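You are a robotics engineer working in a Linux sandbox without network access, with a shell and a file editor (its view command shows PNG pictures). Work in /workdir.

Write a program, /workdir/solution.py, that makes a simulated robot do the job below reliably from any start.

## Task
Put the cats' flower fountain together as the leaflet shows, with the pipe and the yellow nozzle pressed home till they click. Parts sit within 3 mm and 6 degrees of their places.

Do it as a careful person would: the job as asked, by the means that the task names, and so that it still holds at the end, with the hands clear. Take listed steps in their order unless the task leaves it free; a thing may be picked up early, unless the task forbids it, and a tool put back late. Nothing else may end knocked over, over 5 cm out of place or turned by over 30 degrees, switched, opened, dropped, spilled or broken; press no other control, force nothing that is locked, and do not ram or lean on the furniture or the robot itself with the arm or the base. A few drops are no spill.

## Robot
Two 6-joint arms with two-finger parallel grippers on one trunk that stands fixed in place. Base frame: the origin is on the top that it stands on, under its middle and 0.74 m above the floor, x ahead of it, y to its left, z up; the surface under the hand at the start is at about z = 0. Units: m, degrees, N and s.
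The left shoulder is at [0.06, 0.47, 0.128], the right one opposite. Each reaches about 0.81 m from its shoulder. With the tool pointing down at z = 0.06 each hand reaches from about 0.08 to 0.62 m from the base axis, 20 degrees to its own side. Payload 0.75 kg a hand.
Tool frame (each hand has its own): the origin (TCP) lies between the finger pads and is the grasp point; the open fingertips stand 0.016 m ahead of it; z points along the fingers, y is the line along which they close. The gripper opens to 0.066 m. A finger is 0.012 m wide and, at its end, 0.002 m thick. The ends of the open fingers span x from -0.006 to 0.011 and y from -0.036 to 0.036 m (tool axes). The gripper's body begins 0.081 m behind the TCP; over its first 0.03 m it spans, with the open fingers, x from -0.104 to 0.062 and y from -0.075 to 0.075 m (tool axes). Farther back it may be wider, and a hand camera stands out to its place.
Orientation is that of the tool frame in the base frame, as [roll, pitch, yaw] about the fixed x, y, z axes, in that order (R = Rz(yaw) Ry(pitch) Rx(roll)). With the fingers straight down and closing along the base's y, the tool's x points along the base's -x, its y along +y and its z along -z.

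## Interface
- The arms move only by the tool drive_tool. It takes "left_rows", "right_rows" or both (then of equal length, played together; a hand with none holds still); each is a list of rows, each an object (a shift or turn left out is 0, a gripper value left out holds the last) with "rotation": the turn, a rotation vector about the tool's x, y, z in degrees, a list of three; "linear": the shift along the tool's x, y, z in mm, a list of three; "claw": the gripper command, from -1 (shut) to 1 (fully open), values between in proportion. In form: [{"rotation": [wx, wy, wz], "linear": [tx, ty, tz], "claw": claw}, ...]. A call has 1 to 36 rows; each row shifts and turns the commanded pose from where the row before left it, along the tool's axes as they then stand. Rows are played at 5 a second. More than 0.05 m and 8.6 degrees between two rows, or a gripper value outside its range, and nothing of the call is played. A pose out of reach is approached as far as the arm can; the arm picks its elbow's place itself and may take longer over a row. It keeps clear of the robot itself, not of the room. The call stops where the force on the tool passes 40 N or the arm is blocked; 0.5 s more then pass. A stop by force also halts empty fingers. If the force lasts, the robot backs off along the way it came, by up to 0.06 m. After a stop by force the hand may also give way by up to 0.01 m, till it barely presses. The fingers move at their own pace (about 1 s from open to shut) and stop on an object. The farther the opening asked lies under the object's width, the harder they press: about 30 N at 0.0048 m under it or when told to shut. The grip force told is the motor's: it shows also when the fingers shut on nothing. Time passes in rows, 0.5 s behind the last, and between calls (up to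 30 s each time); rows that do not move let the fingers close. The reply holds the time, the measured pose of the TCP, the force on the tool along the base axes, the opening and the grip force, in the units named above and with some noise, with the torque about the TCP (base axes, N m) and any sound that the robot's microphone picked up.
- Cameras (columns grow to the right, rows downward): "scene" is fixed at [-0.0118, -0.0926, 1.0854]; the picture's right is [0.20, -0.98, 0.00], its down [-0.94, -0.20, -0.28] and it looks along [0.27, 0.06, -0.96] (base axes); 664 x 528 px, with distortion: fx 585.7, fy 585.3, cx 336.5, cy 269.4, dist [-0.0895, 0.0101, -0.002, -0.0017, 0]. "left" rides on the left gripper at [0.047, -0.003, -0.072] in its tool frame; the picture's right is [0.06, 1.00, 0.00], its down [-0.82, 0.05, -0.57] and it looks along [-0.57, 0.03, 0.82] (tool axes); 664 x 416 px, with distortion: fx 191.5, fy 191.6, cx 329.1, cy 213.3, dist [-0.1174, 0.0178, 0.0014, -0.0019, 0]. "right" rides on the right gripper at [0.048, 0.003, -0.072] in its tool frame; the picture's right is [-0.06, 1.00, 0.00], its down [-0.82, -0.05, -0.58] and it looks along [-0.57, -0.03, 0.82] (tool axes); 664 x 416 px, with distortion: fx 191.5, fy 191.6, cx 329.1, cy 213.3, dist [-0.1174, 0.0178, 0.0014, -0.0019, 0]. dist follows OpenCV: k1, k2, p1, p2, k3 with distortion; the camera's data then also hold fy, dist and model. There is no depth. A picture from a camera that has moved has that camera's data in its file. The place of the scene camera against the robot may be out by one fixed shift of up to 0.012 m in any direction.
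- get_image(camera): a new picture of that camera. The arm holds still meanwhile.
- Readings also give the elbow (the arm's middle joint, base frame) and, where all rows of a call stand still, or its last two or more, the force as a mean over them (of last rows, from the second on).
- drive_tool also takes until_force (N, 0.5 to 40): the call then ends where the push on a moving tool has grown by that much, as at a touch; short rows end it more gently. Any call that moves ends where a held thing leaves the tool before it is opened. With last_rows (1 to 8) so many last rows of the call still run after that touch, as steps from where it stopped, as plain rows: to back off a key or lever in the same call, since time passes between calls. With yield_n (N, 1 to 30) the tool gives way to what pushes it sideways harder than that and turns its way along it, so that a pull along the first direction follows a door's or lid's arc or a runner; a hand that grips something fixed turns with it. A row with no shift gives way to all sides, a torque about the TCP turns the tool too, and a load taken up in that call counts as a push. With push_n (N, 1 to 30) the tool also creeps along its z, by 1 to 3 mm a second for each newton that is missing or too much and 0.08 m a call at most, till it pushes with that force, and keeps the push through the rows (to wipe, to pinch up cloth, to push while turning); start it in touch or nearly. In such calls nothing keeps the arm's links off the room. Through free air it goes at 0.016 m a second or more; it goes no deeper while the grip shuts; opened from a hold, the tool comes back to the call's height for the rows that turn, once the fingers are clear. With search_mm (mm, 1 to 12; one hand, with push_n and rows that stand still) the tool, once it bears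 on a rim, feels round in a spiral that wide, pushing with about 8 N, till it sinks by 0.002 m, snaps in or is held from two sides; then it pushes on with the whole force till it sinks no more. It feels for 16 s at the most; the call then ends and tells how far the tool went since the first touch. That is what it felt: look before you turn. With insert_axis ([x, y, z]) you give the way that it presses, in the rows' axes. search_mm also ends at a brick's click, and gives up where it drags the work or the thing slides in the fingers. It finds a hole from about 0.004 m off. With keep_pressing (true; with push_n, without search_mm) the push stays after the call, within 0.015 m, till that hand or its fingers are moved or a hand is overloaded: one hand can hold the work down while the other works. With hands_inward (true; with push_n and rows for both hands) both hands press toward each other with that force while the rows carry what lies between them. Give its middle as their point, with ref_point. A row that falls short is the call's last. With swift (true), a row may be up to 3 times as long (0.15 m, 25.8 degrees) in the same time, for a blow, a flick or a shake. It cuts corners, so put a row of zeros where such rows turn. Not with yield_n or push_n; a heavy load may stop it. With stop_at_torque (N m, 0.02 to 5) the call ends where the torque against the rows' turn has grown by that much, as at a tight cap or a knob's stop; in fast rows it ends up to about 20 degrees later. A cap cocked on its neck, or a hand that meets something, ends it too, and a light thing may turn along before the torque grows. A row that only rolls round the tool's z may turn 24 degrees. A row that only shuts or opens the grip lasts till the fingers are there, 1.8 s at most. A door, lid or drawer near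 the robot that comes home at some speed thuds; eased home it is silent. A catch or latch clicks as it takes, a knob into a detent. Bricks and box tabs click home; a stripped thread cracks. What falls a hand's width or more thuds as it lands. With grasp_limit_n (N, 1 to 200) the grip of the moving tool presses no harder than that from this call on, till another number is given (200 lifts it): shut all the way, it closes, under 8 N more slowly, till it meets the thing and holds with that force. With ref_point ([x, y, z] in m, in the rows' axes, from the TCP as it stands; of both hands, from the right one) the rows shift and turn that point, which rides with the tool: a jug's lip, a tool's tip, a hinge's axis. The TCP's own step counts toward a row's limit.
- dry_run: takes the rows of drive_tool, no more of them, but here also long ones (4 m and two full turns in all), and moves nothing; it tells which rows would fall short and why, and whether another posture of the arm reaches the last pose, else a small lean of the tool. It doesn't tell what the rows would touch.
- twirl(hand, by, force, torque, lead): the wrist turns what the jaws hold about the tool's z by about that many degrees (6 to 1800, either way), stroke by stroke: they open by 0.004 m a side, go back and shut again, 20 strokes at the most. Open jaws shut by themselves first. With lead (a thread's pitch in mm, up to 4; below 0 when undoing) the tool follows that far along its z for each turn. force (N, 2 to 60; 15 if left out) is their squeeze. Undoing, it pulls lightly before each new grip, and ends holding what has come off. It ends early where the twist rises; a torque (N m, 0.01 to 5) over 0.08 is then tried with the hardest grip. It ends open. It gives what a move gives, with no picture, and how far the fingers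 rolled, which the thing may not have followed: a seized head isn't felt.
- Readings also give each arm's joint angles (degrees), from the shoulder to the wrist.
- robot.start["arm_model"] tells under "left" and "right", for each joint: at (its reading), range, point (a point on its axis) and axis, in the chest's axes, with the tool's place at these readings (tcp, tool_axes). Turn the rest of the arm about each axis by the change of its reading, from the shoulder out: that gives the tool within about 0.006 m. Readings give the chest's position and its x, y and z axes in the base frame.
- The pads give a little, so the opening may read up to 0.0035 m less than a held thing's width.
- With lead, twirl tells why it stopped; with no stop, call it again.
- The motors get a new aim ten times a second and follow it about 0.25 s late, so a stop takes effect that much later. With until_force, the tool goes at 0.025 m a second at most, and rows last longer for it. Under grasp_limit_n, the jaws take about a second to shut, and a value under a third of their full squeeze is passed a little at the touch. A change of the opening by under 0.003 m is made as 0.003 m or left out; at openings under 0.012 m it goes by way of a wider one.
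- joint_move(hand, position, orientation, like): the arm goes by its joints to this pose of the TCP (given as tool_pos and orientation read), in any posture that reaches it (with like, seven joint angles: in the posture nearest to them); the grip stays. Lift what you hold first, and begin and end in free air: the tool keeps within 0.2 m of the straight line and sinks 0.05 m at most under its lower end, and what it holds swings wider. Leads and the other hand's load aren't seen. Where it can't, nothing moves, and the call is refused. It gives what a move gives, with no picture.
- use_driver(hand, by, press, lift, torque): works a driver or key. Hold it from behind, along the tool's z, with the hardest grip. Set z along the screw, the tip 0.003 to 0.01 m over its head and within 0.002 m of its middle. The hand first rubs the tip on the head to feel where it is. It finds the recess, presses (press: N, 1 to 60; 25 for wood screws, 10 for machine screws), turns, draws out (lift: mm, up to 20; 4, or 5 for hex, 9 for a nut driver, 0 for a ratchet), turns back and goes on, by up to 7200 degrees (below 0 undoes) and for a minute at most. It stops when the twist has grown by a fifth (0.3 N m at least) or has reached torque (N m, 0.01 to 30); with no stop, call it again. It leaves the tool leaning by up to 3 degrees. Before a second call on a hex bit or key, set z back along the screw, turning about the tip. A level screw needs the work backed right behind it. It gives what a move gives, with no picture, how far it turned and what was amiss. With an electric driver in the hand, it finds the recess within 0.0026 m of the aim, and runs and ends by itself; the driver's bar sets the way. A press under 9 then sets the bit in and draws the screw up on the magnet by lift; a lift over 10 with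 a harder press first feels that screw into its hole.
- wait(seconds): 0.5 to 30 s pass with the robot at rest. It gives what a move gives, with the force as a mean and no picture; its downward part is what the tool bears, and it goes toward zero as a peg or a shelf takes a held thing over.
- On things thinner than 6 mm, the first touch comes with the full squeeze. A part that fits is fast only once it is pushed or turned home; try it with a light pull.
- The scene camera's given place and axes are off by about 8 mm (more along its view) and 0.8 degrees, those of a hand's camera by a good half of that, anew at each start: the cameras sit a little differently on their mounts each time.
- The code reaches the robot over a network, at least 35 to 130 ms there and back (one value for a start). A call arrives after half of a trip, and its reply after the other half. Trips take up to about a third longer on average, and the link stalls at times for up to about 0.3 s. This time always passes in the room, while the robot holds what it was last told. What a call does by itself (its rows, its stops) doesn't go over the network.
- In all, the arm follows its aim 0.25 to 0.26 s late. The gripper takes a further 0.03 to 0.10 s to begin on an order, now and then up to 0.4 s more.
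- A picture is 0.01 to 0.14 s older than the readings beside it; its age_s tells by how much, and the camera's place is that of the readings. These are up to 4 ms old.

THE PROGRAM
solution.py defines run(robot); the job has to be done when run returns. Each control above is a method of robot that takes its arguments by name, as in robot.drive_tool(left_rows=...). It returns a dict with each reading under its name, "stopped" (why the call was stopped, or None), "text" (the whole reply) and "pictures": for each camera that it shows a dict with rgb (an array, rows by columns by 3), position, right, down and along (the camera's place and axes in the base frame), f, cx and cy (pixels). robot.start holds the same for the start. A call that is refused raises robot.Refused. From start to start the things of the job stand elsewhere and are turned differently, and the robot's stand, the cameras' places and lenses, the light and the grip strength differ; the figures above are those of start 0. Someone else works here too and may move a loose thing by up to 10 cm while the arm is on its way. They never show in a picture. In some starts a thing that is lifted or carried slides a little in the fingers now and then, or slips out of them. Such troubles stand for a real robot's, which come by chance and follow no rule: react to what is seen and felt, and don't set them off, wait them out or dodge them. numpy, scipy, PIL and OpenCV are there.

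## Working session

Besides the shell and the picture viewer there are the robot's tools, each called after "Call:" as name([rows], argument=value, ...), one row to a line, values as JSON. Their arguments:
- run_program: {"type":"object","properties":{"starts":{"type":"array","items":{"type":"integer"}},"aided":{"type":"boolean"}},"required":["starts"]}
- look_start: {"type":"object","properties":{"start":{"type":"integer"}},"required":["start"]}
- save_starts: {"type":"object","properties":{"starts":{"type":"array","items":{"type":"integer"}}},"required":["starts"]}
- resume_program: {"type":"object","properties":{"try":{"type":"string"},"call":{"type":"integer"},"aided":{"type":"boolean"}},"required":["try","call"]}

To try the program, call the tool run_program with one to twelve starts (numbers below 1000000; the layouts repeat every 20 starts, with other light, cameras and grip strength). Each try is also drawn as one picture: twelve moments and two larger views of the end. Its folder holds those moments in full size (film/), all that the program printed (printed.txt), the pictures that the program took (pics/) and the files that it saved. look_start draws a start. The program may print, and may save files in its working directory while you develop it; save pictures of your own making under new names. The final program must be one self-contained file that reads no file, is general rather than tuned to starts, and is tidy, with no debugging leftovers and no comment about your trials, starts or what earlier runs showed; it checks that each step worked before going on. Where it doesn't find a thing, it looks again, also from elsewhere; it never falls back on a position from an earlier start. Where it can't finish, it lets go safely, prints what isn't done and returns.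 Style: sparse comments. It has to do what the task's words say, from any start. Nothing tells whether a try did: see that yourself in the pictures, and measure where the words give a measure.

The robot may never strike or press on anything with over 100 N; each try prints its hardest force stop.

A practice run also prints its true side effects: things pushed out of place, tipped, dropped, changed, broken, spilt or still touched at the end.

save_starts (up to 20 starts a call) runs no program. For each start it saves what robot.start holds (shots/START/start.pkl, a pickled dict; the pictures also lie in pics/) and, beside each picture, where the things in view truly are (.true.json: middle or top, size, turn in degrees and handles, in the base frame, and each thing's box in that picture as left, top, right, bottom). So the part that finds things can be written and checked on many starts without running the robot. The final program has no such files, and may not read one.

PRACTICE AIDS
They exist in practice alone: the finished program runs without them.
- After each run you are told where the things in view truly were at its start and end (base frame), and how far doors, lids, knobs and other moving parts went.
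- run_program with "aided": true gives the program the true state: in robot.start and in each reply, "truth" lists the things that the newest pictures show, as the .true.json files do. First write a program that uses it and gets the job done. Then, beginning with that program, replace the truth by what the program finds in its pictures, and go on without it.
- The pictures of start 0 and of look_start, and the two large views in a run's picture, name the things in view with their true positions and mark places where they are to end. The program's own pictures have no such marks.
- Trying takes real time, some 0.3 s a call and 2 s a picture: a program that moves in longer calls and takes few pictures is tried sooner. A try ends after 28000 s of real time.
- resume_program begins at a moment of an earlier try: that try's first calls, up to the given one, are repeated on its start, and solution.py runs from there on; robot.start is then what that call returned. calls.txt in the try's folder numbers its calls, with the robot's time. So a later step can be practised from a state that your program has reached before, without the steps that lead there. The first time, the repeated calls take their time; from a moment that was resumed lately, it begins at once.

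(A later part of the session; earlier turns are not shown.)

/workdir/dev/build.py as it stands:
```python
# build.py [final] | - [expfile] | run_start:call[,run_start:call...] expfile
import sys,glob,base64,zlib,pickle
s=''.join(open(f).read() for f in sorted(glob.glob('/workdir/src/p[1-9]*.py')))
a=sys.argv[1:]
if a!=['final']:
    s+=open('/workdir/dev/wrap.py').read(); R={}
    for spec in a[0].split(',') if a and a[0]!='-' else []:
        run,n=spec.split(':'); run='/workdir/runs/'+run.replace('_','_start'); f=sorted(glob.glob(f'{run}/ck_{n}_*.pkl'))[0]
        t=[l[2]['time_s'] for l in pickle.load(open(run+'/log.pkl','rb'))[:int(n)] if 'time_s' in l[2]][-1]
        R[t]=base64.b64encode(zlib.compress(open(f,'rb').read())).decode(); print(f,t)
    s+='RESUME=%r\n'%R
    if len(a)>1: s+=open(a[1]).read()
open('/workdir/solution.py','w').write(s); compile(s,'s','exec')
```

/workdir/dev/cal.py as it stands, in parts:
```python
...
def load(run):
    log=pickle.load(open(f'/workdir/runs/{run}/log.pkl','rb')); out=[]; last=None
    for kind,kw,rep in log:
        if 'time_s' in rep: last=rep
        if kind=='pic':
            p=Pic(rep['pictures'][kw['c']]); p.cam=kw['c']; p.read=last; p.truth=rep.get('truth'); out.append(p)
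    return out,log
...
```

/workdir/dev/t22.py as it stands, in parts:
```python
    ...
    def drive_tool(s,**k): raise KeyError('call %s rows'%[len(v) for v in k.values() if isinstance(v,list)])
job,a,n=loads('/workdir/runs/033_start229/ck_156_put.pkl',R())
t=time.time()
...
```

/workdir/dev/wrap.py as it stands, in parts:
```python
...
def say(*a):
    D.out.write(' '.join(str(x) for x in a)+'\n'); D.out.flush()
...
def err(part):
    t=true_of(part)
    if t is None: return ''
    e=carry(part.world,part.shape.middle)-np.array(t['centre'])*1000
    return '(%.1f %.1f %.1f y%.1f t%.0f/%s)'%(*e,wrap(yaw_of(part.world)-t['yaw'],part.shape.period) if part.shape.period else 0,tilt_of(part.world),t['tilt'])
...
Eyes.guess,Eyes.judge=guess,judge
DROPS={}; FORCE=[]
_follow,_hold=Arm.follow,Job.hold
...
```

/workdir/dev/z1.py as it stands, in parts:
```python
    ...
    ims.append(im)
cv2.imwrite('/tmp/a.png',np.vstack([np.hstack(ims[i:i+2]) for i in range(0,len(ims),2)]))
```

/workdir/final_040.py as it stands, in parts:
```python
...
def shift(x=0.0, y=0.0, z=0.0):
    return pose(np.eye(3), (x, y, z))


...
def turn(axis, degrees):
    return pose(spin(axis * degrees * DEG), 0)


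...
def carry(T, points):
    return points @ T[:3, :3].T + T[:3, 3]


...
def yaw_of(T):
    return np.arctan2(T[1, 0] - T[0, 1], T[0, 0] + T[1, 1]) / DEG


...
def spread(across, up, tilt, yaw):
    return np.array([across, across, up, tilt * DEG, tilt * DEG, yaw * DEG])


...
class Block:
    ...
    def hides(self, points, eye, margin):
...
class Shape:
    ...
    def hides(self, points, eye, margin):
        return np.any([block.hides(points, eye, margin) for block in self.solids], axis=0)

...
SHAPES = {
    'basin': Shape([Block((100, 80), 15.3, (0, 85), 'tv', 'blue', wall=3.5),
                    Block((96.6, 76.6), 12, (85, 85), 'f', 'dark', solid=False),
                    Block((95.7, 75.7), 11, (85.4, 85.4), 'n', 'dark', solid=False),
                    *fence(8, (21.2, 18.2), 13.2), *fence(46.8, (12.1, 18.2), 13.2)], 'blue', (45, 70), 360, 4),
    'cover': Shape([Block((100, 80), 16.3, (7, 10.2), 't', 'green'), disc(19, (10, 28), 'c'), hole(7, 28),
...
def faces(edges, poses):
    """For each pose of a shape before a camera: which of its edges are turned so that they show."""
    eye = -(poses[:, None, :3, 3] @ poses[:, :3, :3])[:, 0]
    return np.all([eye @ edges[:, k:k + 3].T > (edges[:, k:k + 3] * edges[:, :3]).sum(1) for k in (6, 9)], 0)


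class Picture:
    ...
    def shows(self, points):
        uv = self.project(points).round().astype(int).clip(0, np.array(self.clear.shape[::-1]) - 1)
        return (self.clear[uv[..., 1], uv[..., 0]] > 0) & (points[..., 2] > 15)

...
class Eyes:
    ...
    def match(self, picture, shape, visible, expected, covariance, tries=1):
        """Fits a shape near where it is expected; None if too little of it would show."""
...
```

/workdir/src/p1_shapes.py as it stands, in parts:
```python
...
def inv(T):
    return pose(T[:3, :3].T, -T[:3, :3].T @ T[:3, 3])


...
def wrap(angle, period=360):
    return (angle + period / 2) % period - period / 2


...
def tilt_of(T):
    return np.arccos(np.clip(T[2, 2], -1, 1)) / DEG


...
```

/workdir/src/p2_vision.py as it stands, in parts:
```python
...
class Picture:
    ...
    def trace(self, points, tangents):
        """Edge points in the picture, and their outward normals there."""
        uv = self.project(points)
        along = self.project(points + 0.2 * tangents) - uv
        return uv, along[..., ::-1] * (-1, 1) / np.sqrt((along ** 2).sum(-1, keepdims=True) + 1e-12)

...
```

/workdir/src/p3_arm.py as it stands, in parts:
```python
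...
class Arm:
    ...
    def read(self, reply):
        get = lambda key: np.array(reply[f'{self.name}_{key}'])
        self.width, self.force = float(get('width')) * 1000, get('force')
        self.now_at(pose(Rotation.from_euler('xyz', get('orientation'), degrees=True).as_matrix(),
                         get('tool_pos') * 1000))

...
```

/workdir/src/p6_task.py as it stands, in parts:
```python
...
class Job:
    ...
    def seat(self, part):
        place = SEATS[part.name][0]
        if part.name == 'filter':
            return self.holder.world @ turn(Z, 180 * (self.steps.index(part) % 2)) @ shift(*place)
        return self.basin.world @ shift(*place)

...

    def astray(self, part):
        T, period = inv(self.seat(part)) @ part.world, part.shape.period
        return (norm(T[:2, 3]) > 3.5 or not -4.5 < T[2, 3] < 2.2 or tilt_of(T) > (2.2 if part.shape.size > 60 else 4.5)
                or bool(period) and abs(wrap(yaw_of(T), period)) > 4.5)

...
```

```bash
cd /workdir && python3 - <<'E'
import glob,json,os
run='runs/040_start300'
calls=[l.split() for l in open(run+'/calls.txt')]
gi=[c for c in calls if c[3]=='get_image']
pics=sorted(glob.glob(run+'/pics/*.png'))[3:]
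print(len(gi),len(pics))
out=[]
for c,p in zip(gi,pics):
    j=json.load(open(p[:-4]+'.json'))
    if float(c[1])>1000: out.append('%s:%s:%s(%d,%d,%d)'%(c[0],c[1][:4],os.path.basename(p)[:5],*[1000*x for x in j['position']]))
print(' '.join(out))
E
```

```text
447 447
475:1006:213_l(322,2,97) 476:1007:226_l(323,3,86) 480:1012:230_l(323,1,114) 482:1013:232_l(323,0,187) 486:1022:235_l(248,331,222) 488:1025:237_l(249,332,145) 490:1027:239_l(248,329,110) 492:1030:241_l(249,329,100) 496:1034:244_l(249,330,100) 499:1038:247_l(251,328,127) 502:1046:251_l(303,19,212) 504:1049:253_l(298,30,116) 505:1050:255_l(300,27,118) 507:1051:268_l(301,27,99) 508:1052:272_l(303,25,129) 510:1053:274_l(302,23,193) 511:1054:278_l(328,238,208) 525:1079:280_l(328,236,132) 526:1079:282_l(329,235,99) 530:1085:284_l(329,235,87) 532:1086:285_l(329,235,86) 535:1094:288_l(330,235,113) 537:1096:292_r(176,-190,177) 540:1101:294_l(337,17,202) 542:1103:295_r(175,-191,176) 544:1105:297_l(336,22,140) 546:1107:298_r(175,-191,175) 547:1107:300_l(336,21,131) 550:1110:301_r(175,-191,175) 553:1117:317_l(336,21,115) 554:1117:318_r(174,-192,174) 555:1118:322_l(337,21,139) 557:1119:324_l(337,21,205) 558:1119:329_r(337,-383,240) 560:1121:331_r(334,-376,140) 561:1121:333_r(333,-379,108) 577:1149:335_r(334,-377,97) 578:1149:338_r(334,-378,96) 582:1154:341_r(334,-378,121) 584:1156:344_l(213,106,290) 587:1163:346_r(342,-86,244) 589:1165:347_l(213,106,290) 592:1170:349_r(345,-92,236) 594:1172:350_l(213,105,291) 596:1174:352_r(342,-92,230) 598:1175:353_l(212,105,291) 599:1175:368_r(342,-91,230) 602:1179:369_l(212,103,291) 605:1187:383_r(342,-91,182) 607:1191:384_l(212,103,291) 608:1192:395_r(343,-89,145) 610:1193:396_l(212,103,291) 611:1194:400_r(341,-90,175) 613:1195:402_r(340,-91,231) 614:1196:406_r(250,-351,245) 627:1217:408_r(252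,-350,139) 628:1217:410_r(253,-349,107) 632:1222:412_r(254,-348,94) 634:1224:414_r(253,-350,95) 637:1231:417_r(252,-351,122) 639:1233:421_r(370,-114,237) 642:1238:423_r(374,-118,169) 644:1240:425_r(372,-118,159) 646:1241:432_r(372,-117,148) 648:1243:436_r(372,-118,175) 649:1243:438_r(372,-118,230) 652:1247:441_r(237,-491,246) 655:1256:443_r(238,-485,136) 657:1259:445_r(238,-487,106) 658:1260:447_r(239,-486,94) 660:1261:448_r(239,-486,94) 661:1262:451_r(239,-485,120) 663:1263:455_r(281,-30,238) 664:1264:457_r(293,-39,167) 677:1284:459_r(292,-38,160) 678:1284:466_r(292,-39,147) 682:1289:470_r(292,-38,176) 684:1291:472_r(292,-39,233) 687:1297:476_l(400,353,219) 689:1300:478_l(398,354,115) 692:1305:480_l(398,352,82) 694:1306:482_l(399,352,70) 696:1308:483_l(399,352,70) 698:1310:487_l(398,352,93) 699:1310:490_r(237,-224,294) 702:1314:492_l(338,18,226) 705:1322:493_r(237,-223,295) 707:1326:495_l(337,17,220) 708:1327:496_r(237,-223,295) 710:1328:498_l(337,18,208) 711:1328:499_r(237,-223,295) 713:1330:512_l(335,19,167) 714:1330:513_r(237,-222,296) 726:1349:521_l(336,18,151) 727:1349:522_r(237,-222,296) 731:1354:526_l(336,17,183) 733:1356:528_l(336,17,201) 736:1362:532_l(325,219,210) 738:1365:534_l(323,214,101) 741:1370:536_l(324,214,70) 743:1371:538_l(324,214,58) 745:1373:542_l(324,214,58) 747:1375:545_l(325,216,80) 748:1375:548_r(235,-221,298) 751:1379:550_l(324,6,211) 754:1387:551_r(235,-221,299) 756:1391:553_l(322,6,203) 757:1392:554_r(235,-221,299) 759:1393:556_l(323,8,195) 760:1393:557_r(235,-221,300) 762:1395:572_l(321,7,160) 763:1395:573_r(235,-220,301) 775:1418:577_l(321,7,189) 776:1419:579_l(321,6,202) 780:1424:582_r(326,-111,299) 782:1425:584_r(284,-161,259) 785:1432:587_r(355,-94,237) 787:1434:589_r(355,-96,228) 790:1444:591_r(355,-96,197) 792:1445:593_r(354,-96,189)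 794:1447:594_r(354,-96,188) 796:1449:597_r(355,-96,211) 797:1449:601_l(173,58,294) 800:1453:602_r(355,-96,240) 803:1459:603_l(173,58,294) 804:1460:605_r(355,-97,238) 805:1460:606_l(173,58,294) 807:1462:608_r(356,-98,226) 808:1462:609_l(173,57,294) 810:1464:625_r(356,-97,189) 811:1464:626_l(172,56,295) 824:1485:630_r(355,-98,217) 825:1486:632_r(354,-99,229) 829:1491:635_r(319,-114,306) 831:1492:637_r(287,-161,260) 834:1503:640_r(318,-53,239) 836:1506:643_r(319,-52,236) 840:1516:645_r(318,-52,197) 842:1518:647_r(319,-52,186) 844:1520:648_r(319,-52,186) 846:1521:651_r(320,-52,207) 847:1521:654_l(175,61,297) 850:1526:656_r(358,-98,234) 853:1532:657_l(175,61,297) 854:1533:659_r(354,-93,234) 855:1533:660_l(174,61,297) 857:1535:662_r(356,-95,224) 858:1535:663_l(174,61,297) 860:1537:676_r(357,-96,187) 861:1538:677_l(174,60,298) 873:1559:681_r(357,-96,213) 874:1559:683_r(357,-96,232) 878:1564:686_r(321,-113,304) 880:1566:688_r(286,-162,260) 883:1573:692_r(318,-52,236) 885:1576:694_r(321,-53,232) 888:1583:696_r(319,-50,200) 890:1585:698_r(319,-52,188) 892:1587:699_r(319,-52,188) 894:1588:702_r(320,-51,213) 896:1590:705_l(173,60,297) 899:1593:707_r(359,-97,234) 902:1607:708_l(173,60,298) 905:1618:710_r(357,-97,236) 906:1618:711_l(173,60,298) 908:1619:713_r(357,-97,227) 909:1620:714_l(173,59,298) 911:1621:727_r(356,-97,190) 912:1622:728_l(172,58,298) 926:1646:732_r(356,-98,219) 927:1647:734_r(355,-98,229) 931:1652:737_r(320,-114,304) 933:1653:739_r(286,-161,262) 936:1665:743_r(317,-52,237) 938:1667:745_r(318,-51,234) 942:1678:747_r(318,-51,200) 944:1679:749_r(318,-50,188) 946:1681:750_r(318,-50,188) 948:1683:753_r(318,-49,208) 949:1683:756_l(172,63,296) 952:1687:758_r(357,-97,235) 955:1693:759_l(172,62,297) 956:1694:761_r(357,-96,233) 957:1694:762_l(172,62,297) 959:1696:764_r(356,-96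,225) 960:1697:765_l(172,61,297) 962:1698:777_r(356,-97,188) 963:1699:778_l(171,60,297) 979:1726:782_r(355,-98,214) 980:1727:784_r(354,-99,232) 984:1732:787_r(321,-115,303) 986:1733:789_r(287,-161,265) 989:1741:792_r(316,-52,237) 991:1744:794_r(320,-52,232) 994:1748:797_r(319,-51,200) 996:1749:799_r(317,-52,189) 998:1751:800_r(317,-52,189) 1000:1753:803_r(317,-52,211) 1004:1757:806_l(174,59,297) 1007:1761:808_r(357,-98,235) 1010:1767:809_l(173,58,297) 1011:1767:811_r(356,-98,235) 1012:1768:812_l(173,58,297) 1014:1772:814_r(355,-98,225) 1020:1782:815_l(173,58,298) 1022:1783:827_r(356,-98,191) 1024:1788:828_l(172,57,298) 1026:1793:832_r(356,-98,220) 1028:1797:834_r(356,-99,230) 1030:1802:837_r(321,-114,304) 1031:1804:839_r(287,-162,262) 1034:1808:842_r(405,-41,253) 1036:1810:844_r(408,-43,247) 1038:1812:847_r(407,-41,216) 1040:1813:849_r(407,-42,204) 1041:1814:850_r(407,-42,204) 1044:1818:853_r(407,-42,222) 1047:1824:856_l(256,147,293) 1048:1824:857_r(407,-42,255) 1049:1825:858_l(256,147,293) 1051:1826:860_r(409,-44,251) 1052:1827:861_l(256,146,293) 1054:1829:863_r(408,-41,242) 1055:1829:864_l(256,146,293) 1068:1850:877_r(409,-42,203) 1069:1850:878_l(256,145,293) 1073:1855:882_r(408,-43,231) 1075:1857:884_r(408,-43,248) 1078:1863:887_r(324,-114,303) 1080:1866:889_r(287,-162,260) 1083:1871:893_l(314,0,206) 1085:1872:895_l(322,6,196) 1087:1874:897_l(320,6,167) 1089:1876:899_l(320,6,158) 1092:1879:900_l(320,6,158) 1095:1883:904_l(320,6,178) 1098:1890:907_r(233,-223,298) 1100:1895:908_l(319,6,208) 1101:1895:909_r(233,-223,298) 1104:1904:911_l(318,7,206) 1110:1915:912_r(234,-223,299) 1112:1917:914_l(318,6,199) 1114:1921:915_r(234,-223,299) 1116:1926:927_l(320,7,160) 1119:1935:928_r(234,-221,300) 1121:1941:932_l(320,8,188) 1123:1946:934_l(320,7,203) 1125:1950:937_r(323,-112,298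) 1126:1951:939_r(288,-160,261) 1128:1956:942_r(358,-17,252) 1129:1957:944_r(360,-17,245) 1131:1962:946_r(360,-17,212) 1133:1966:948_r(359,-16,205) 1134:1967:950_r(359,-17,205) 1136:1971:953_r(359,-17,230) 1137:1972:957_l(306,190,256) 1139:1977:960_r(406,-39,252) 1141:1980:961_l(307,189,257) 1142:1981:963_r(408,-43,254) 1144:1986:964_l(307,189,257) 1146:1991:966_r(407,-41,244) 1148:1996:967_l(307,189,257) 1150:2001:981_r(407,-42,208) 1152:2004:982_l(307,188,257) 1153:2005:986_r(406,-42,238) 1155:2010:988_r(406,-43,245) 1156:2012:991_r(324,-115,305) 1158:2016:993_r(285,-162,260) 1160:2020:997_l(316,0,204) 1161:2021:999_l(322,8,197)
```

```bash
cd /workdir && cat > dev/pl.py <<'E'
# pl.py run t0 t1 : pictures of a run without logs;  pl.py run - n,n,n [cols] : contact sheet of these calls
import glob,json,os,sys,cv2,numpy as np
run='/workdir/runs/'+sys.argv[1]
gi=[c for c in (l.split() for l in open(run+'/calls.txt')) if c[3]=='get_image']
pics=sorted(glob.glob(run+'/pics/*.png'),key=lambda p:int(os.path.basename(p).split('_')[0]))[3:]
M={int(c[0]):(float(c[1]),p) for c,p in zip(gi,pics)}
if sys.argv[2]!='-':
    print(' '.join('%d:%.0f:%s(%d,%d,%d)'%(n,t,p.split('_')[-1][0],*[1000*x for x in json.load(open(p[:-4]+'.json'))['position']]) for n,(t,p) in M.items() if float(sys.argv[2])<=t<=float(sys.argv[3])))
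else:
    ims=[]
    for n in map(int,sys.argv[3].split(',')):
        im=cv2.imread(M[n][1]); im=im[30:290,172:492] if im.shape[0]<500 else im[60:320,172:492]
        im=cv2.resize(im,None,fx=1.3,fy=1.3,interpolation=cv2.INTER_CUBIC); cv2.putText(im,'%d %s'%(n,M[n][1].split('_')[-1][0]),(4,18),0,.6,(0,0,255),2); ims.append(im)
    c=int(sys.argv[4]) if len(sys.argv)>4 else 4
    ims+=[ims[0]*0]*(-len(ims)%c); cv2.imwrite('/tmp/a.png',np.vstack([np.hstack(ims[i:i+c]) for i in range(0,len(ims),c)]))
E
python3 dev/pl.py 040_start300 960 1500
```

```text
445:962:r(237,-224,294) 447:966:l(338,18,226) 448:966:r(237,-223,295) 450:968:l(337,17,220) 451:968:r(237,-223,295) 453:970:l(337,18,208) 454:970:r(237,-223,295) 467:995:l(335,19,167) 468:996:r(237,-222,296) 475:1007:l(336,18,151) 476:1007:r(237,-222,296) 480:1012:l(336,17,183) 482:1014:l(336,17,201) 486:1022:l(325,219,210) 488:1026:l(323,214,101) 490:1028:l(324,214,70) 492:1030:l(324,214,58) 496:1034:l(324,214,58) 499:1038:l(325,216,80) 502:1046:r(235,-221,298) 504:1050:l(324,6,211) 505:1050:r(235,-221,299) 507:1052:l(322,6,203) 508:1052:r(235,-221,299) 510:1054:l(323,8,195) 511:1054:r(235,-221,300) 525:1080:l(321,7,160) 526:1080:r(235,-220,301) 530:1085:l(321,7,189) 532:1086:l(321,6,202) 535:1094:r(326,-111,299) 537:1096:r(284,-161,259) 540:1102:r(355,-94,237) 542:1103:r(355,-96,228) 544:1105:r(355,-96,197) 546:1107:r(354,-96,189) 547:1107:r(354,-96,188) 550:1111:r(355,-96,211) 553:1118:l(173,58,294) 554:1118:r(355,-96,240) 555:1118:l(173,58,294) 557:1120:r(355,-97,238) 558:1120:l(173,58,294) 560:1122:r(356,-98,226) 561:1122:l(173,57,294) 577:1150:r(356,-97,189) 578:1150:l(172,56,295) 582:1155:r(355,-98,217) 584:1156:r(354,-99,229) 587:1163:r(319,-114,306) 589:1165:r(287,-161,260) 592:1171:r(318,-53,239) 594:1172:r(319,-52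,236) 596:1174:r(318,-52,197) 598:1176:r(319,-52,186) 599:1176:r(319,-52,186) 602:1180:r(320,-52,207) 605:1188:l(175,61,297) 607:1192:r(358,-98,234) 608:1192:l(175,61,297) 610:1194:r(354,-93,234) 611:1194:l(174,61,297) 613:1196:r(356,-95,224) 614:1196:l(174,61,297) 627:1217:r(357,-96,187) 628:1218:l(174,60,298) 632:1223:r(357,-96,213) 634:1224:r(357,-96,232) 637:1231:r(321,-113,304) 639:1234:r(286,-162,260) 642:1239:r(318,-52,236) 644:1240:r(321,-53,232) 646:1242:r(319,-50,200) 648:1244:r(319,-52,188) 649:1244:r(319,-52,188) 652:1248:r(320,-51,213) 655:1256:l(173,60,297) 657:1260:r(359,-97,234) 658:1260:l(173,60,298) 660:1262:r(357,-97,236) 661:1262:l(173,60,298) 663:1264:r(357,-97,227) 664:1264:l(173,59,298) 677:1284:r(356,-97,190) 678:1285:l(172,58,298) 682:1290:r(356,-98,219) 684:1291:r(355,-98,229) 687:1298:r(320,-114,304) 689:1300:r(286,-161,262) 692:1306:r(317,-52,237) 694:1307:r(318,-51,234) 696:1309:r(318,-51,200) 698:1310:r(318,-50,188) 699:1311:r(318,-50,188) 702:1314:r(318,-49,208) 705:1322:l(172,63,296) 707:1326:r(357,-97,235) 708:1327:l(172,62,297) 710:1328:r(357,-96,233) 711:1329:l(172,62,297) 713:1330:r(356,-96,225) 714:1331:l(172,61,297) 726:1349:r(356,-97,188) 727:1350:l(171,60,297) 731:1355:r(355,-98,214) 733:1356:r(354,-99,232) 736:1363:r(321,-115,303) 738:1365:r(287,-161,265) 741:1370:r(316,-52,237) 743:1372:r(320,-52,232) 745:1374:r(319,-51,200) 747:1376:r(317,-52,189) 748:1376:r(317,-52,189) 751:1380:r(317,-52,211) 754:1388:l(174,59,297) 756:1392:r(357,-98,235) 757:1392:l(173,58,297) 759:1393:r(356,-98,235) 760:1394:l(173,58,297) 762:1395:r(355,-98,225) 763:1396:l(173,58,298) 775:1419:r(356,-98,191) 776:1419:l(172,57,298) 780:1424:r(356,-98,220) 782:1426:r(356,-99,230) 785:1432:r(321,-114,304) 787:1435:r(287,-162,262) 790:1444:r(405,-41,253) 792:1445:r(408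,-43,247) 794:1447:r(407,-41,216) 796:1449:r(407,-42,204) 797:1449:r(407,-42,204) 800:1453:r(407,-42,222) 803:1460:l(256,147,293) 804:1460:r(407,-42,255) 805:1460:l(256,147,293) 807:1462:r(409,-44,251) 808:1463:l(256,146,293) 810:1464:r(408,-41,242) 811:1465:l(256,146,293) 824:1486:r(409,-42,203) 825:1486:l(256,145,293) 829:1491:r(408,-43,231) 831:1493:r(408,-43,248)
```

```bash
cd /workdir && python3 dev/pl.py 040_start300 - 482,496,510,511,525,526,530,532,535,537,577,578 4; sed -n 511,530p runs/040_start300/calls.txt | tr '\n' ';'
```

```text
511 1054.1 s get_image;512 1056.7 s drive_tool;513 1058.9 s drive_tool;514 1061.1 s drive_tool;515 1063.3 s drive_tool;516 1064.9 s drive_tool;517 1066.5 s drive_tool;518 1068.0 s drive_tool;519 1069.8 s drive_tool;520 1072.0 s drive_tool;521 1074.2 s drive_tool;522 1076.0 s drive_tool;523 1077.8 s drive_tool;524 1079.5 s drive_tool;525 1079.6 s get_image;526 1079.9 s get_image;527 1081.4 s drive_tool;528 1082.8 s drive_tool;529 1085.0 s drive_tool;530 1085.0 s get_image;
```

View /tmp/a.png

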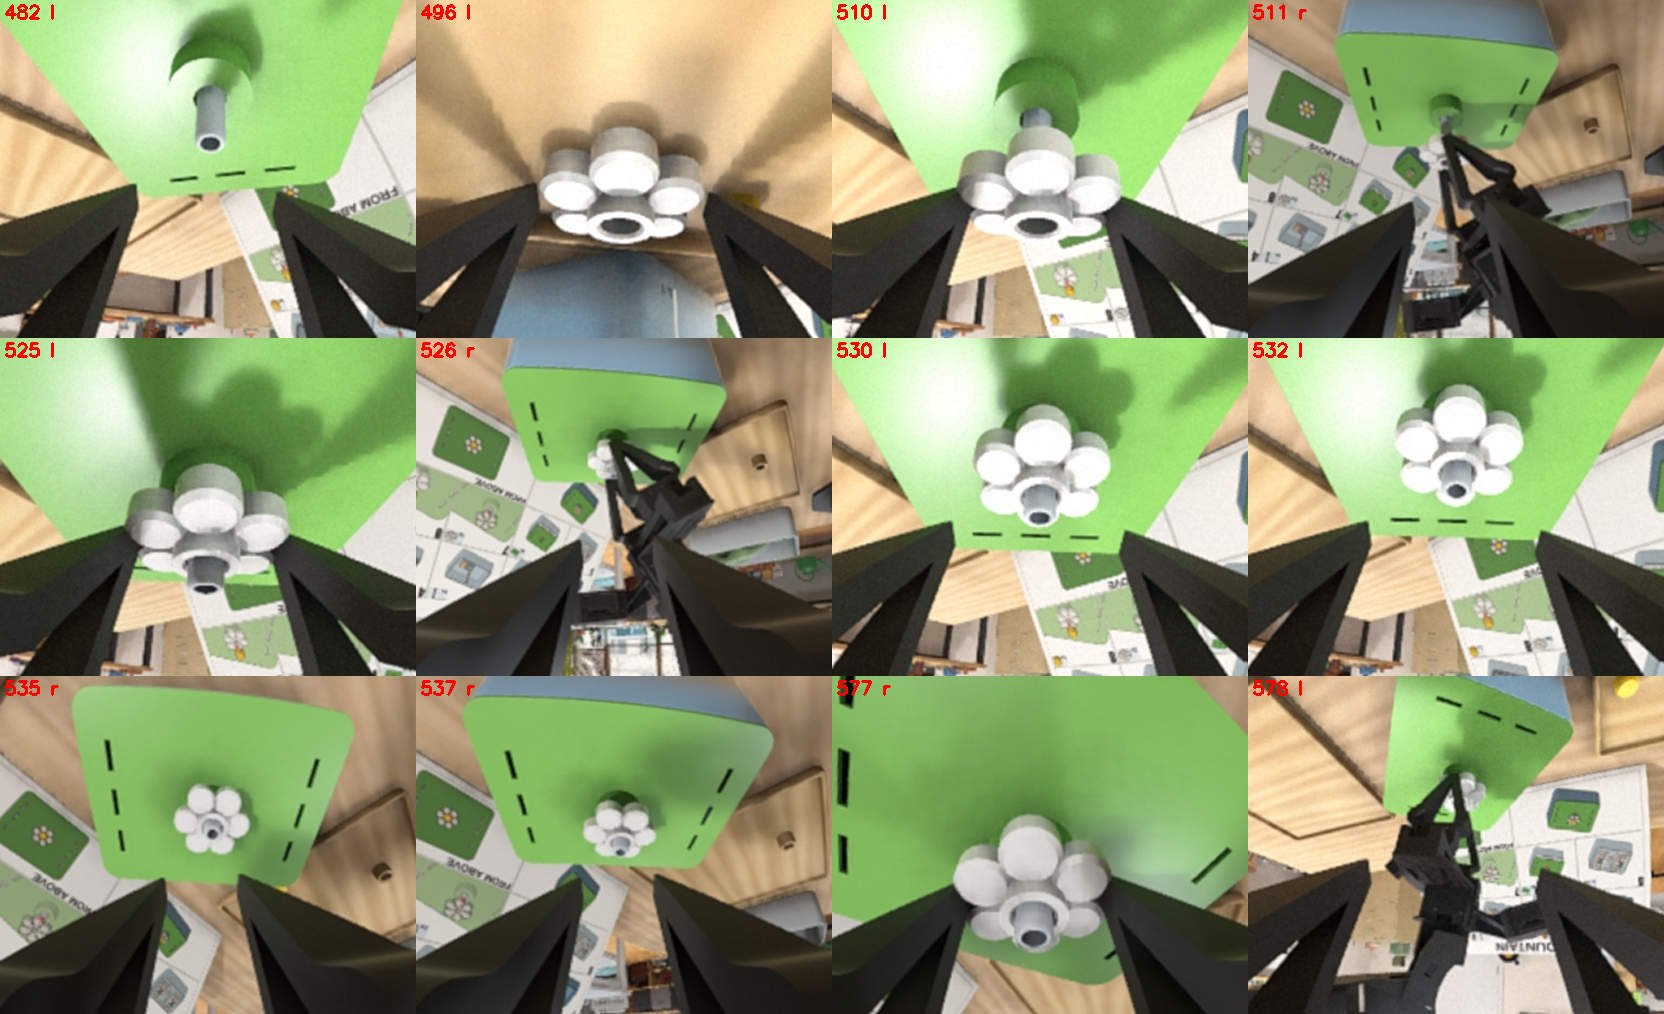

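```bash
cd /workdir && python3 - <<'E'
s=open('dev/wrap.py').read()
if 'def astray' not in s:
    s=s.replace("DROPS={}; FORCE=[]","""_astray=Job.astray
def astray(s,part):
    r=_astray(s,part); T=inv(s.seat(part))@part.world; say('   astray',part.name,r,T[:3,3],'tilt %.1f'%tilt_of(T),'basin',err(s.basin),'cover',(inv(s.basin.world)@s.cover.world)[:3,3]); return r
Job.astray=astray
DROPS={}; FORCE=[]""")
    open('dev/wrap.py','w').write(s)
E
python3 dev/build.py -
```

```text
(no output)
```

Call:
run_program(starts=[300,240], aided=true)

```text
start 300: the program ran to its end; ended at 707 s after 447 calls; force stops 0; side effects: none; picture: runs/041_start300/film.png
truly, at the start (base frame, m): fountain basin middle [0.378, -0.045, 0.043], turned 136.0 degrees; fountain pump middle [0.248, 0.338, 0.026], turned -88.0 degrees; intake sponge middle [0.25, 0.271, 0.02], turned -88.0 degrees; filter holder middle [0.392, -0.378, 0.019], turned -96.0 degrees; carbon filter middle [0.268, -0.295, 0.017], turned -6.0 degrees; carbon filter middle [0.253, -0.431, 0.017], turned -6.0 degrees; fountain cover middle [0.383, 0.279, 0.019], turned -88.0 degrees; fountain flower middle [0.26, 0.144, 0.014], turned -88.0 degrees; riser pipe middle [0.252, 0.211, 0.054], turned -88.0 degrees; yellow nozzle middle [0.36, 0.138, 0.014], turned -88.0 degrees; flower fountain tray middle [0.336, 0.249, 0.013], turned -88.0 degrees; green shorts middle [0.365, 0.562, 0.036], its own corners (two of the hem, then the upper outer ends) [[0.404, 0.61, 0.005], [0.294, 0.59, 0.005], [0.277, 0.613, 0.03], [0.407, 0.653, 0.009]], the middle of its top edge [0.279, 0.57, 0.049], 19% lying open; clothes basket middle [0.355, 0.56, 0.043], turned -90.0 degrees; flower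 fountain leaflet middle [0.623, -0.028, 0.133], turned -90.0 degrees; flower fountain tray middle [0.348, -0.373, 0.008], turned -96.0 degrees
truly, at the end (base frame, m): fountain basin middle [0.378, -0.045, 0.043], turned 136.0 degrees; filter holder middle [0.379, -0.045, 0.068], turned -44.0 degrees; carbon filter middle [0.42, -0.083, 0.07], turned -44.0 degrees; carbon filter middle [0.338, -0.005, 0.07], turned -44.0 degrees; fountain cover middle [0.379, -0.045, 0.093], turned -44.0 degrees; fountain flower middle [0.378, -0.045, 0.116], turned -163.0 degrees; yellow nozzle middle [0.378, -0.045, 0.135], turned -48.0 degrees; flower fountain tray middle [0.348, -0.373, 0.008], turned -96.0 degrees; green shorts middle [0.365, 0.562, 0.036], its own corners (two of the hem, then the upper outer ends) [[0.404, 0.61, 0.005], [0.294, 0.59, 0.005], [0.277, 0.613, 0.03], [0.407, 0.653, 0.009]], the middle of its top edge [0.279, 0.57, 0.049], 19% lying open; clothes basket middle [0.355, 0.56, 0.043], turned -90.0 degrees; flower fountain tray middle [0.336, 0.249, 0.013], turned -88.0 degrees
The fountain is put together.
calls 447 t 706.6 cpu 70

start 240: the program ran to its end; ended at 655 s after 423 calls; force stops 0; side effects: none; picture: runs/041_start240/film.png
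truly, at the start (base frame, m): fountain basin middle [0.378, -0.045, 0.043], turned 136.0 degrees; fountain pump middle [0.248, 0.338, 0.026], turned -88.0 degrees; intake sponge middle [0.25, 0.271, 0.02], turned -88.0 degrees; filter holder middle [0.392, -0.378, 0.019], turned -96.0 degrees; carbon filter middle [0.268, -0.295, 0.017], turned -6.0 degrees; carbon filter middle [0.253, -0.431, 0.017], turned -6.0 degrees; fountain cover middle [0.383, 0.279, 0.019], turned -88.0 degrees; fountain flower middle [0.26, 0.144, 0.014], turned -88.0 degrees; riser pipe middle [0.252, 0.211, 0.054], turned -88.0 degrees; yellow nozzle middle [0.36, 0.138, 0.014], turned -88.0 degrees; flower fountain tray middle [0.336, 0.249, 0.013], turned -88.0 degrees; flower fountain leaflet middle [0.623, -0.028, 0.133], turned -90.0 degrees; flower fountain tray middle [0.348, -0.373, 0.008], turned -96.0 degrees; green shorts middle [0.365, 0.562, 0.036], its own corners (two of the hem, then the upper outer ends) [[0.404, 0.61, 0.005], [0.294, 0.59, 0.005], [0.277, 0.613, 0.03], [0.407, 0.653, 0.009]], the middle of its top edge [0.279, 0.57, 0.049], 19% lying open; clothes basket middle [0.355, 0.56, 0.043], turned -90.0 degrees
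truly, at the end (base frame, m): fountain basin middle [0.378, -0.045, 0.043], turned 136.0 degrees; filter holder middle [0.378, -0.044, 0.068], turned -44.0 degrees; carbon filter middle [0.337, -0.006, 0.07], turned -44.0 degrees; fountain cover middle [0.378, -0.044, 0.093], turned -44.0 degrees; fountain flower middle [0.378, -0.044, 0.116], turned 15.0 degrees; yellow nozzle middle [0.378, -0.045, 0.135], turned -13.0 degrees; flower fountain tray middle [0.348, -0.373, 0.008], turned -96.0 degrees; green shorts middle [0.365, 0.562, 0.036], its own corners (two of the hem, then the upper outer ends) [[0.404, 0.61, 0.005], [0.294, 0.59, 0.005], [0.277, 0.613, 0.03], [0.407, 0.653, 0.009]], the middle of its top edge [0.279, 0.57, 0.049], 19% lying open; clothes basket middle [0.355, 0.56, 0.043], turned -90.0 degrees; flower fountain tray middle [0.336, 0.249, 0.013], turned -88.0 degrees
The fountain is put together.
calls 423 t 654.6 cpu 69
```

```bash
cd /workdir && grep -h "astray" runs/041_start300/trace.txt; echo;  grep -h "astray" runs/041_start240/trace.txt; sed -n '/== put flower/,/== advance nozzle/p' runs/041_start300/trace.txt | grep -v "^#[0-9]* t" | cut -c1-250
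```

```text
   astray pump False [-0.2  0.9 -1.3] tilt 0.7 basin (-5.1 -1.1 -0.5 y-0.2 t0/0) cover [ 220.4 -238.8    4.1]
   astray pump False [-0.2  0.9 -1.3] tilt 0.7 basin (-5.1 -1.1 -0.5 y-0.2 t0/0) cover [ 220.4 -238.8    4.1]
   astray pump False [-0.2  0.9 -1.3] tilt 0.7 basin (-5.1 -1.1 -0.5 y-0.2 t0/0) cover [ 220.4 -238.8    4.1]
   astray sponge False [-1.5  0.5 -1.8] tilt 0.5 basin (-5.1 -0.9 -0.5 y-0.2 t0/0) cover [ 220.4 -238.8    4.0]
   astray sponge False [-1.5  0.5 -1.8] tilt 0.5 basin (-5.1 -0.9 -0.5 y-0.2 t0/0) cover [ 220.4 -238.8    4.0]
   astray sponge False [-1.5  0.5 -1.8] tilt 0.5 basin (-5.1 -0.9 -0.5 y-0.2 t0/0) cover [ 220.4 -238.8    4.0]
   astray pipe False [-0.5  0.3  0.4] tilt 0.3 basin (-5.0 -1.0 -0.5 y-0.2 t0/0) cover [ 220.5 -238.6    4.1]
   astray holder False [-0.3  0.1 -1.1] tilt 0.7 basin (-5.0 -0.7 -0.5 y-0.2 t0/0) cover [ 220.5 -238.4    4.2]
   astray holder False [-0.3  0.1 -1.1] tilt 0.7 basin (-5.0 -0.7 -0.5 y-0.2 t0/0) cover [ 220.5 -238.4    4.2]
   astray holder False [-0.3  0.1 -1.1] tilt 0.7 basin (-5.0 -0.7 -0.5 y-0.2 t0/0) cover [ 220.5 -238.4    4.2]
   astray filter False [-0.3  0.8  1.2] tilt 0.4 basin (-4.9 -0.5 -0.5 y-0.2 t0/0) cover [ 220.4 -238.3    4.1]
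   astray filter False [-0.3  0.8  1.2] tilt 0.4 basin (-4.9 -0.5 -0.5 y-0.2 t0/0) cover [ 220.4 -238.3    4.1]
   astray filter False [-0.3  0.8  1.2] tilt 0.4 basin (-4.9 -0.5 -0.5 y-0.2 t0/0) cover [ 220.4 -238.3    4.1]
   astray filter False [ 0.3 -0.5  0.6] tilt 0.6 basin (-4.7 -0.5 -0.5 y-0.2 t0/0) cover [ 220.5 -238.3    4.2]
   astray filter False [ 0.3 -0.5  0.6] tilt 0.6 basin (-4.7 -0.5 -0.5 y-0.2 t0/0) cover [ 220.5 -238.3    4.2]
   astray filter False [ 0.3 -0.5  0.6] tilt 0.6 basin (-4.7 -0.5 -0.5 y-0.2 t0/0) cover [ 220.5 -238.3    4.2]
   astray cover False [ 0.3  0.7  0.2] tilt 0.2 basin (-4.7 -0.4 -0.5 y-0.2 t0/0) cover [  0.3   0.7  79.2]
   astray cover False [ 0.3  0.7  0.2] tilt 0.2 basin (-4.7 -0.4 -0.5 y-0.2 t0/0) cover [  0.3   0.7  79.2]
   astray cover False [ 0.3  0.7  0.2] tilt 0.2 basin (-4.7 -0.4 -0.5 y-0.2 t0/0) cover [  0.3   0.7  79.2]
   astray flower False [-0.3  0.3  0.3] tilt 0.5 basin (-4.7 -0.5 -0.5 y-0.3 t0/0) cover [-0.0  0.4 79.1]
   astray flower False [-0.3  0.3  0.3] tilt 0.5 basin (-4.7 -0.5 -0.5 y-0.3 t0/0) cover [-0.0  0.4 79.1]
   astray flower False [-0.3  0.3  0.3] tilt 0.5 basin (-4.7 -0.5 -0.5 y-0.3 t0/0) cover [-0.0  0.4 79.1]
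   astray nozzle False [-0.6  0.2  0.2] tilt 1.9 basin (-4.7 -0.3 -0.5 y-0.2 t0/0) cover [  0.1   0.2  79.0]

   astray pump False [-0.2 -0.1 -0.5] tilt 1.2 basin (-4.5 -7.2 -0.5 y-0.3 t0/0) cover [ 220.4 -238.8    4.6]
   astray pump False [-0.2 -0.1 -0.5] tilt 1.2 basin (-4.5 -7.2 -0.5 y-0.3 t0/0) cover [ 220.4 -238.8    4.6]
   astray pump False [-0.2 -0.1 -0.5] tilt 1.2 basin (-4.5 -7.2 -0.5 y-0.3 t0/0) cover [ 220.4 -238.8    4.6]
   astray sponge False [-1.1 -0.3 -1.8] tilt 1.2 basin (-4.5 -7.0 -0.5 y-0.3 t0/0) cover [ 220.1 -238.9    4.1]
   astray sponge False [-1.1 -0.3 -1.8] tilt 1.2 basin (-4.5 -7.0 -0.5 y-0.3 t0/0) cover [ 220.1 -238.9    4.1]
   astray sponge False [-1.1 -0.3 -1.8] tilt 1.2 basin (-4.5 -7.0 -0.5 y-0.3 t0/0) cover [ 220.1 -238.9    4.1]
   astray pipe False [-0.1 -0.1  1.7] tilt 1.2 basin (-4.4 -7.2 -0.5 y-0.4 t0/0) cover [ 220.5 -238.4    4.5]
   astray holder False [ 0.5 -1.0 -1.1] tilt 1.0 basin (-4.3 -7.0 -0.5 y-0.4 t0/0) cover [ 220.5 -238.5    4.6]
   astray holder False [ 0.5 -1.0 -1.1] tilt 1.0 basin (-4.3 -7.0 -0.5 y-0.4 t0/0) cover [ 220.5 -238.5    4.6]
   astray holder False [ 0.5 -1.0 -1.1] tilt 1.0 basin (-4.3 -7.0 -0.5 y-0.4 t0/0) cover [ 220.5 -238.5    4.6]
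   astray filter False [-0.0  1.1 -0.5] tilt 0.3 basin (-4.2 -6.8 -0.5 y-0.4 t0/0) cover [ 220.6 -238.4    4.7]
   astray filter False [-0.0  1.1 -0.5] tilt 0.3 basin (-4.2 -6.8 -0.5 y-0.4 t0/0) cover [ 220.6 -238.4    4.7]
   astray filter False [-0.0  1.1 -0.5] tilt 0.3 basin (-4.2 -6.8 -0.5 y-0.4 t0/0) cover [ 220.6 -238.4    4.7]
   astray filter False [-0.3  0.5  0.4] tilt 0.9 basin (-4.1 -6.7 -0.5 y-0.4 t0/0) cover [ 220.6 -238.3    4.8]
   astray filter False [-0.3  0.5  0.4] tilt 0.9 basin (-4.1 -6.7 -0.5 y-0.4 t0/0) cover [ 220.6 -238.3    4.8]
   astray filter False [-0.3  0.5  0.4] tilt 0.9 basin (-4.1 -6.7 -0.5 y-0.4 t0/0) cover [ 220.6 -238.3    4.8]
   astray cover False [-0.6  0.2  0.2] tilt 0.1 basin (-4.1 -6.7 -0.5 y-0.4 t0/0) cover [-0.6  0.2 79.2]
   astray cover False [-0.6  0.2  0.2] tilt 0.1 basin (-4.1 -6.7 -0.5 y-0.4 t0/0) cover [-0.6  0.2 79.2]
   astray cover False [-0.6  0.2  0.2] tilt 0.1 basin (-4.1 -6.7 -0.5 y-0.4 t0/0) cover [-0.6  0.2 79.2]
   astray flower False [ 0.3  0.3  0.5] tilt 0.4 basin (-4.1 -6.7 -0.5 y-0.4 t0/0) cover [-0.3  0.1 79.1]
   astray flower False [ 0.3  0.3  0.5] tilt 0.4 basin (-4.1 -6.7 -0.5 y-0.4 t0/0) cover [-0.3  0.1 79.1]
   astray flower False [ 0.3  0.3  0.5] tilt 0.4 basin (-4.1 -6.7 -0.5 y-0.4 t0/0) cover [-0.3  0.1 79.1]
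   astray nozzle False [-0.3  0.1  1.0] tilt 0.1 basin (-4.1 -6.6 -0.6 y-0.9 t0/0) cover [  0.5   0.2  79.1]
== put flower right call 367
#369 LEFT bas:0.64/40/1.2(-4.8 -0.5 -0.5 y-0.3 t0/0) pip:0.71/40/0.5(-4.5 -1.1 0.1 y0.0 t0/0) cov:0.91/182/0.7 flo:0.85/31/1.1
#371 RIGHT pip:0.89/40/0.8(-4.5 -1.1 0.1 y0.0 t0/0) cov:0.93/181/1.7(-5.2 -0.8 0.1 y-0.2 t0/0) flo:0.85/50/0.9(-4.7 -1.5 0.8 y-0.8 t1/1) noz:0.85/19/0.5
#372 LEFT bas:0.81/40/1.0(-4.7 -0.5 -0.5 y-0.3 t0/0) pip:0.78/40/0.1(-4.5 -1.1 0.1 y0.0 t0/0) cov:0.90/183/0.8(-5.2 -0.8 0.1 y-0.2 t0/0) flo:0.64/23/0.4
#374 RIGHT pip:0.73/40/0.9(-4.5 -1.1 0.1 y0.0 t0/0) cov:0.93/180/1.1(-5.1 -0.9 0.1 y-0.2 t0/0) flo:0.88/49/0.5(-4.6 -1.2 1.1 y-0.4 t0/1)
#375 LEFT bas:0.76/40/0.8(-4.7 -0.5 -0.5 y-0.3 t0/0) pip:0.79/40/0.3(-4.5 -1.1 0.1 y0.0 t0/0) cov:0.89/182/0.7(-5.1 -0.9 0.1 y-0.2 t0/0) flo!0.48/29/0.4
#377 RIGHT pip:0.68/22/0.4(-4.5 -1.1 0.1 y0.0 t0/0) cov:0.93/177/0.9(-5.1 -0.9 0.1 y-0.2 t0/0) flo:0.88/49/0.4(-4.8 -1.2 1.0 y-1.1 t0/1)
#378 LEFT bas:0.72/40/0.7(-4.7 -0.5 -0.5 y-0.3 t0/0) pip:0.72/40/0.4(-4.5 -1.1 0.1 y0.0 t0/0) cov:0.87/182/0.6(-5.1 -0.9 0.1 y-0.2 t0/0) flo!0.50/28/0.5
== align flower right 30.5 call 378
   miss [ 0.6 -0.1  1.8]
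   miss [-0.2  0.1  1.2]
== insert flower right [right,left] 0 call 380
#391 RIGHT pip!0.37/26/1.2(-5.5 -2.0 0.1 y0.0 t0/1) cov:0.99/147/2.4 flo:0.77/22/0.9(-5.2 -1.7 0.8 y-0.5 t1/0)
#392 LEFT bas:0.74/40/0.7(-4.7 -0.5 -0.5 y-0.3 t0/0) pip!0.18/25/0.3(-5.5 -2.0 0.1 y0.0 t0/1) cov:0.87/157/1.3 flo:0.74/16/0.2(-5.3 -1.7 0.8 y-0.5 t1/0)
== insert -> True
== release right basin call 392
#396 RIGHT pip!0.55/26/0.4(-4.5 -2.0 0.1 y0.0 t0/0) cov:0.94/171/1.4 flo:0.91/41/2.4(-5.7 -1.9 0.3 y-1.3 t1/0)
#398 RIGHT pip!0.48/26/0.3(-4.5 -2.0 0.1 y0.0 t0/0) cov:0.96/179/1.3 flo:0.93/48/1.0(-5.8 -1.9 0.3 y-1.1 t1/0)
== seated flower [pic,pic] call 398
   astray flower False [-0.3  0.3  0.3] tilt 0.5 basin (-4.7 -0.5 -0.5 y-0.3 t0/0) cover [-0.0  0.4 79.1]
   astray flower False [-0.3  0.3  0.3] tilt 0.5 basin (-4.7 -0.5 -0.5 y-0.3 t0/0) cover [-0.0  0.4 79.1]
   astray flower False [-0.3  0.3  0.3] tilt 0.5 basin (-4.7 -0.5 -0.5 y-0.3 t0/0) cover [-0.0  0.4 79.1]
== seated -> True
== advance -> True
== advance nozzle call 398
```

```bash
cd /workdir && cat > /tmp/f.py <<'E'
import sys,glob,json,os,importlib.util,numpy as np,cv2
spec=importlib.util.spec_from_file_location('s','/workdir/final_040.py'); S=importlib.util.module_from_spec(spec); spec.loader.exec_module(S)
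from types import SimpleNamespace as NS
np.set_printoptions(precision=1,suppress=True)
run='/workdir/runs/040_start300'
gi=[c for c in (l.split() for l in open(run+'/calls.txt')) if c[3]=='get_image']
pics=sorted(glob.glob(run+'/pics/*.png'),key=lambda p:int(os.path.basename(p).split('_')[0]))[3:]
M={int(c[0]):p for c,p in zip(gi,pics)}
eyes=S.Eyes.__new__(S.Eyes); eyes.random=np.random.default_rng(0)
def pic(n):
    j=json.load(open(M[n][:-4]+'.json')); j['rgb']=cv2.imread(M[n])[...,::-1]; return S.Picture(j)
def vis(p,shape,others):
    def f(T):
        e=shape.edges; e=e[S.faces(e,T[None])[0]&p.shows(S.carry(T,e[:,:3]))]; pts=S.carry(T,e[:,:3]); h=np.zeros(len(e),bool)
        for sh,W in others+[(shape,T)]: h|=sh.hides(S.carry(S.inv(W),pts),S.inv(W)[:3,3],-.5 if W is T else 1.3)
        return e[~h]
    return f
C=S.shift(379,-44,79)@S.turn(S.Z,136); cov,flo=S.SHAPES['cover'],S.SHAPES['flower']
for n in map(int,sys.argv[1].split(',')):
    p=pic(n); T=S.inv(p.pose)@C
    f=eyes.match(p,cov,vis(p,cov,[(flo,T@S.shift(z=28))]),T,np.diag(S.spread(10,10,3,3)**2),3)
    T=f.pose
    g=eyes.match(p,flo,vis(p,flo,[]),T@S.shift(z=28),np.diag(S.spread(1.5,2,2,10)**2),3)
    R=S.inv(T)@g.pose
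    print(n,'cover %.2f'%f.merit,'flower %.2f'%g.merit,R[:3,3],'tilt %.1f yaw %.1f'%(S.tilt_of(R),S.wrap(S.yaw_of(R),60)))
E
OMP_NUM_THREADS=1 python3 /tmp/f.py 530,532,535,537,582,584,587,589,632,634,637,639,682,684,687,689,731,733,736,738,780,782,785,787
```

```text
530 cover 0.71 flower 0.61 [ 1.7 -0.6 22.8] tilt 0.9 yaw -0.4
532 cover 0.81 flower 0.65 [ 1.7 -0.5 22.9] tilt 0.5 yaw -0.3
535 cover 0.88 flower 0.64 [ 0.7  1.1 25.2] tilt 0.6 yaw -0.4
537 cover 0.92 flower 0.52 [ 0.6  0.8 23.9] tilt 1.1 yaw -0.8
582 cover 0.82 flower 0.63 [ 0.3  0.2 22.8] tilt 0.1 yaw -0.1
584 cover 0.85 flower 0.64 [ 0.2  0.5 23.3] tilt 0.1 yaw -0.0
587 cover 0.94 flower 0.62 [ 0.3  1.7 25.8] tilt 1.0 yaw -0.3
589 cover 0.93 flower 0.53 [ 0.3  0.8 23.6] tilt 1.2 yaw -0.3
632 cover 0.83 flower 0.63 [-0.1 -0.7 22.8] tilt 0.3 yaw -0.4
634 cover 0.87 flower 0.69 [-0.3 -0.4 23.4] tilt 0.3 yaw -0.2
637 cover 0.93 flower 0.63 [-0.1  1.  25.8] tilt 1.0 yaw 0.1
639 cover 0.94 flower 0.51 [-0.2  0.3 23.9] tilt 1.3 yaw 0.3
682 cover 0.83 flower 0.67 [ 0.2  1.2 22.8] tilt 0.3 yaw -2.0
684 cover 0.87 flower 0.65 [ 0.1  1.4 23.2] tilt 0.4 yaw -2.0
687 cover 0.93 flower 0.64 [ 0.2  2.3 25.1] tilt 0.5 yaw -2.0
689 cover 0.94 flower 0.55 [ 0.1  1.6 23.2] tilt 0.8 yaw -2.1
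731 cover 0.82 flower 0.63 [ 0.3  1.4 22.7] tilt 0.2 yaw -0.1
733 cover 0.86 flower 0.67 [ 0.1  1.6 23.3] tilt 0.3 yaw -0.1
736 cover 0.92 flower 0.63 [ 0.3  2.2 24.5] tilt 0.9 yaw 0.1
738 cover 0.92 flower 0.53 [ 0.3  1.5 23.1] tilt 1.2 yaw 0.4
780 cover 0.85 flower 0.66 [-0.4  0.9 22.8] tilt 0.5 yaw 0.1
782 cover 0.88 flower 0.68 [-0.5  1.  23.3] tilt 0.5 yaw 0.1
785 cover 0.93 flower 0.64 [-0.3  2.  25.1] tilt 0.5 yaw 0.1
787 cover 0.94 flower 0.53 [-0.4  1.4 23.3] tilt 1.0 yaw -0.1
```

```bash
cd /workdir && python3 dev/pl.py 041_start300 540 640; python3 dev/pl.py 040_start300 - 486,490,496,499,532,535 6; cp /tmp/a.png /tmp/a1.png; python3 dev/pl.py 041_start300 - $(python3 - <<'E'
import re
L=open('/workdir/runs/041_start300/trace.txt').read()
a=L[L.index('== advance flower'):L.index('== put flower')]
n=re.findall(r'#(\d+) (?:RIGHT|LEFT)',a)
print(','.join([n[0],n[2],n[-2],n[-1],'396','398']))
E
) 6; python3 -c "
import cv2,numpy as np
a=np.vstack([cv2.imread('/tmp/a1.png'),cv2.imread('/tmp/a.png')]); cv2.imwrite('/tmp/a.png',cv2.resize(a,None,fx=.8,fy=.8))"
```

```text
338:546:l(335,19,156) 339:547:r(236,-220,295) 345:557:l(336,19,140) 346:557:r(236,-220,294) 350:562:l(335,18,171) 352:564:l(335,19,202) 356:574:r(256,64,199) 358:577:r(255,62,101) 360:579:r(255,62,70) 362:580:r(255,62,57) 363:580:r(255,62,57) 366:584:r(255,62,75) 369:597:l(448,251,231) 371:602:r(294,-59,206) 372:602:l(449,251,232) 374:604:r(294,-60,201) 375:604:l(449,251,232) 377:605:r(294,-59,193) 378:606:l(449,251,232) 391:627:r(296,-58,158) 392:627:l(449,249,232) 396:632:r(296,-58,184) 398:634:r(297,-58,196)
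```

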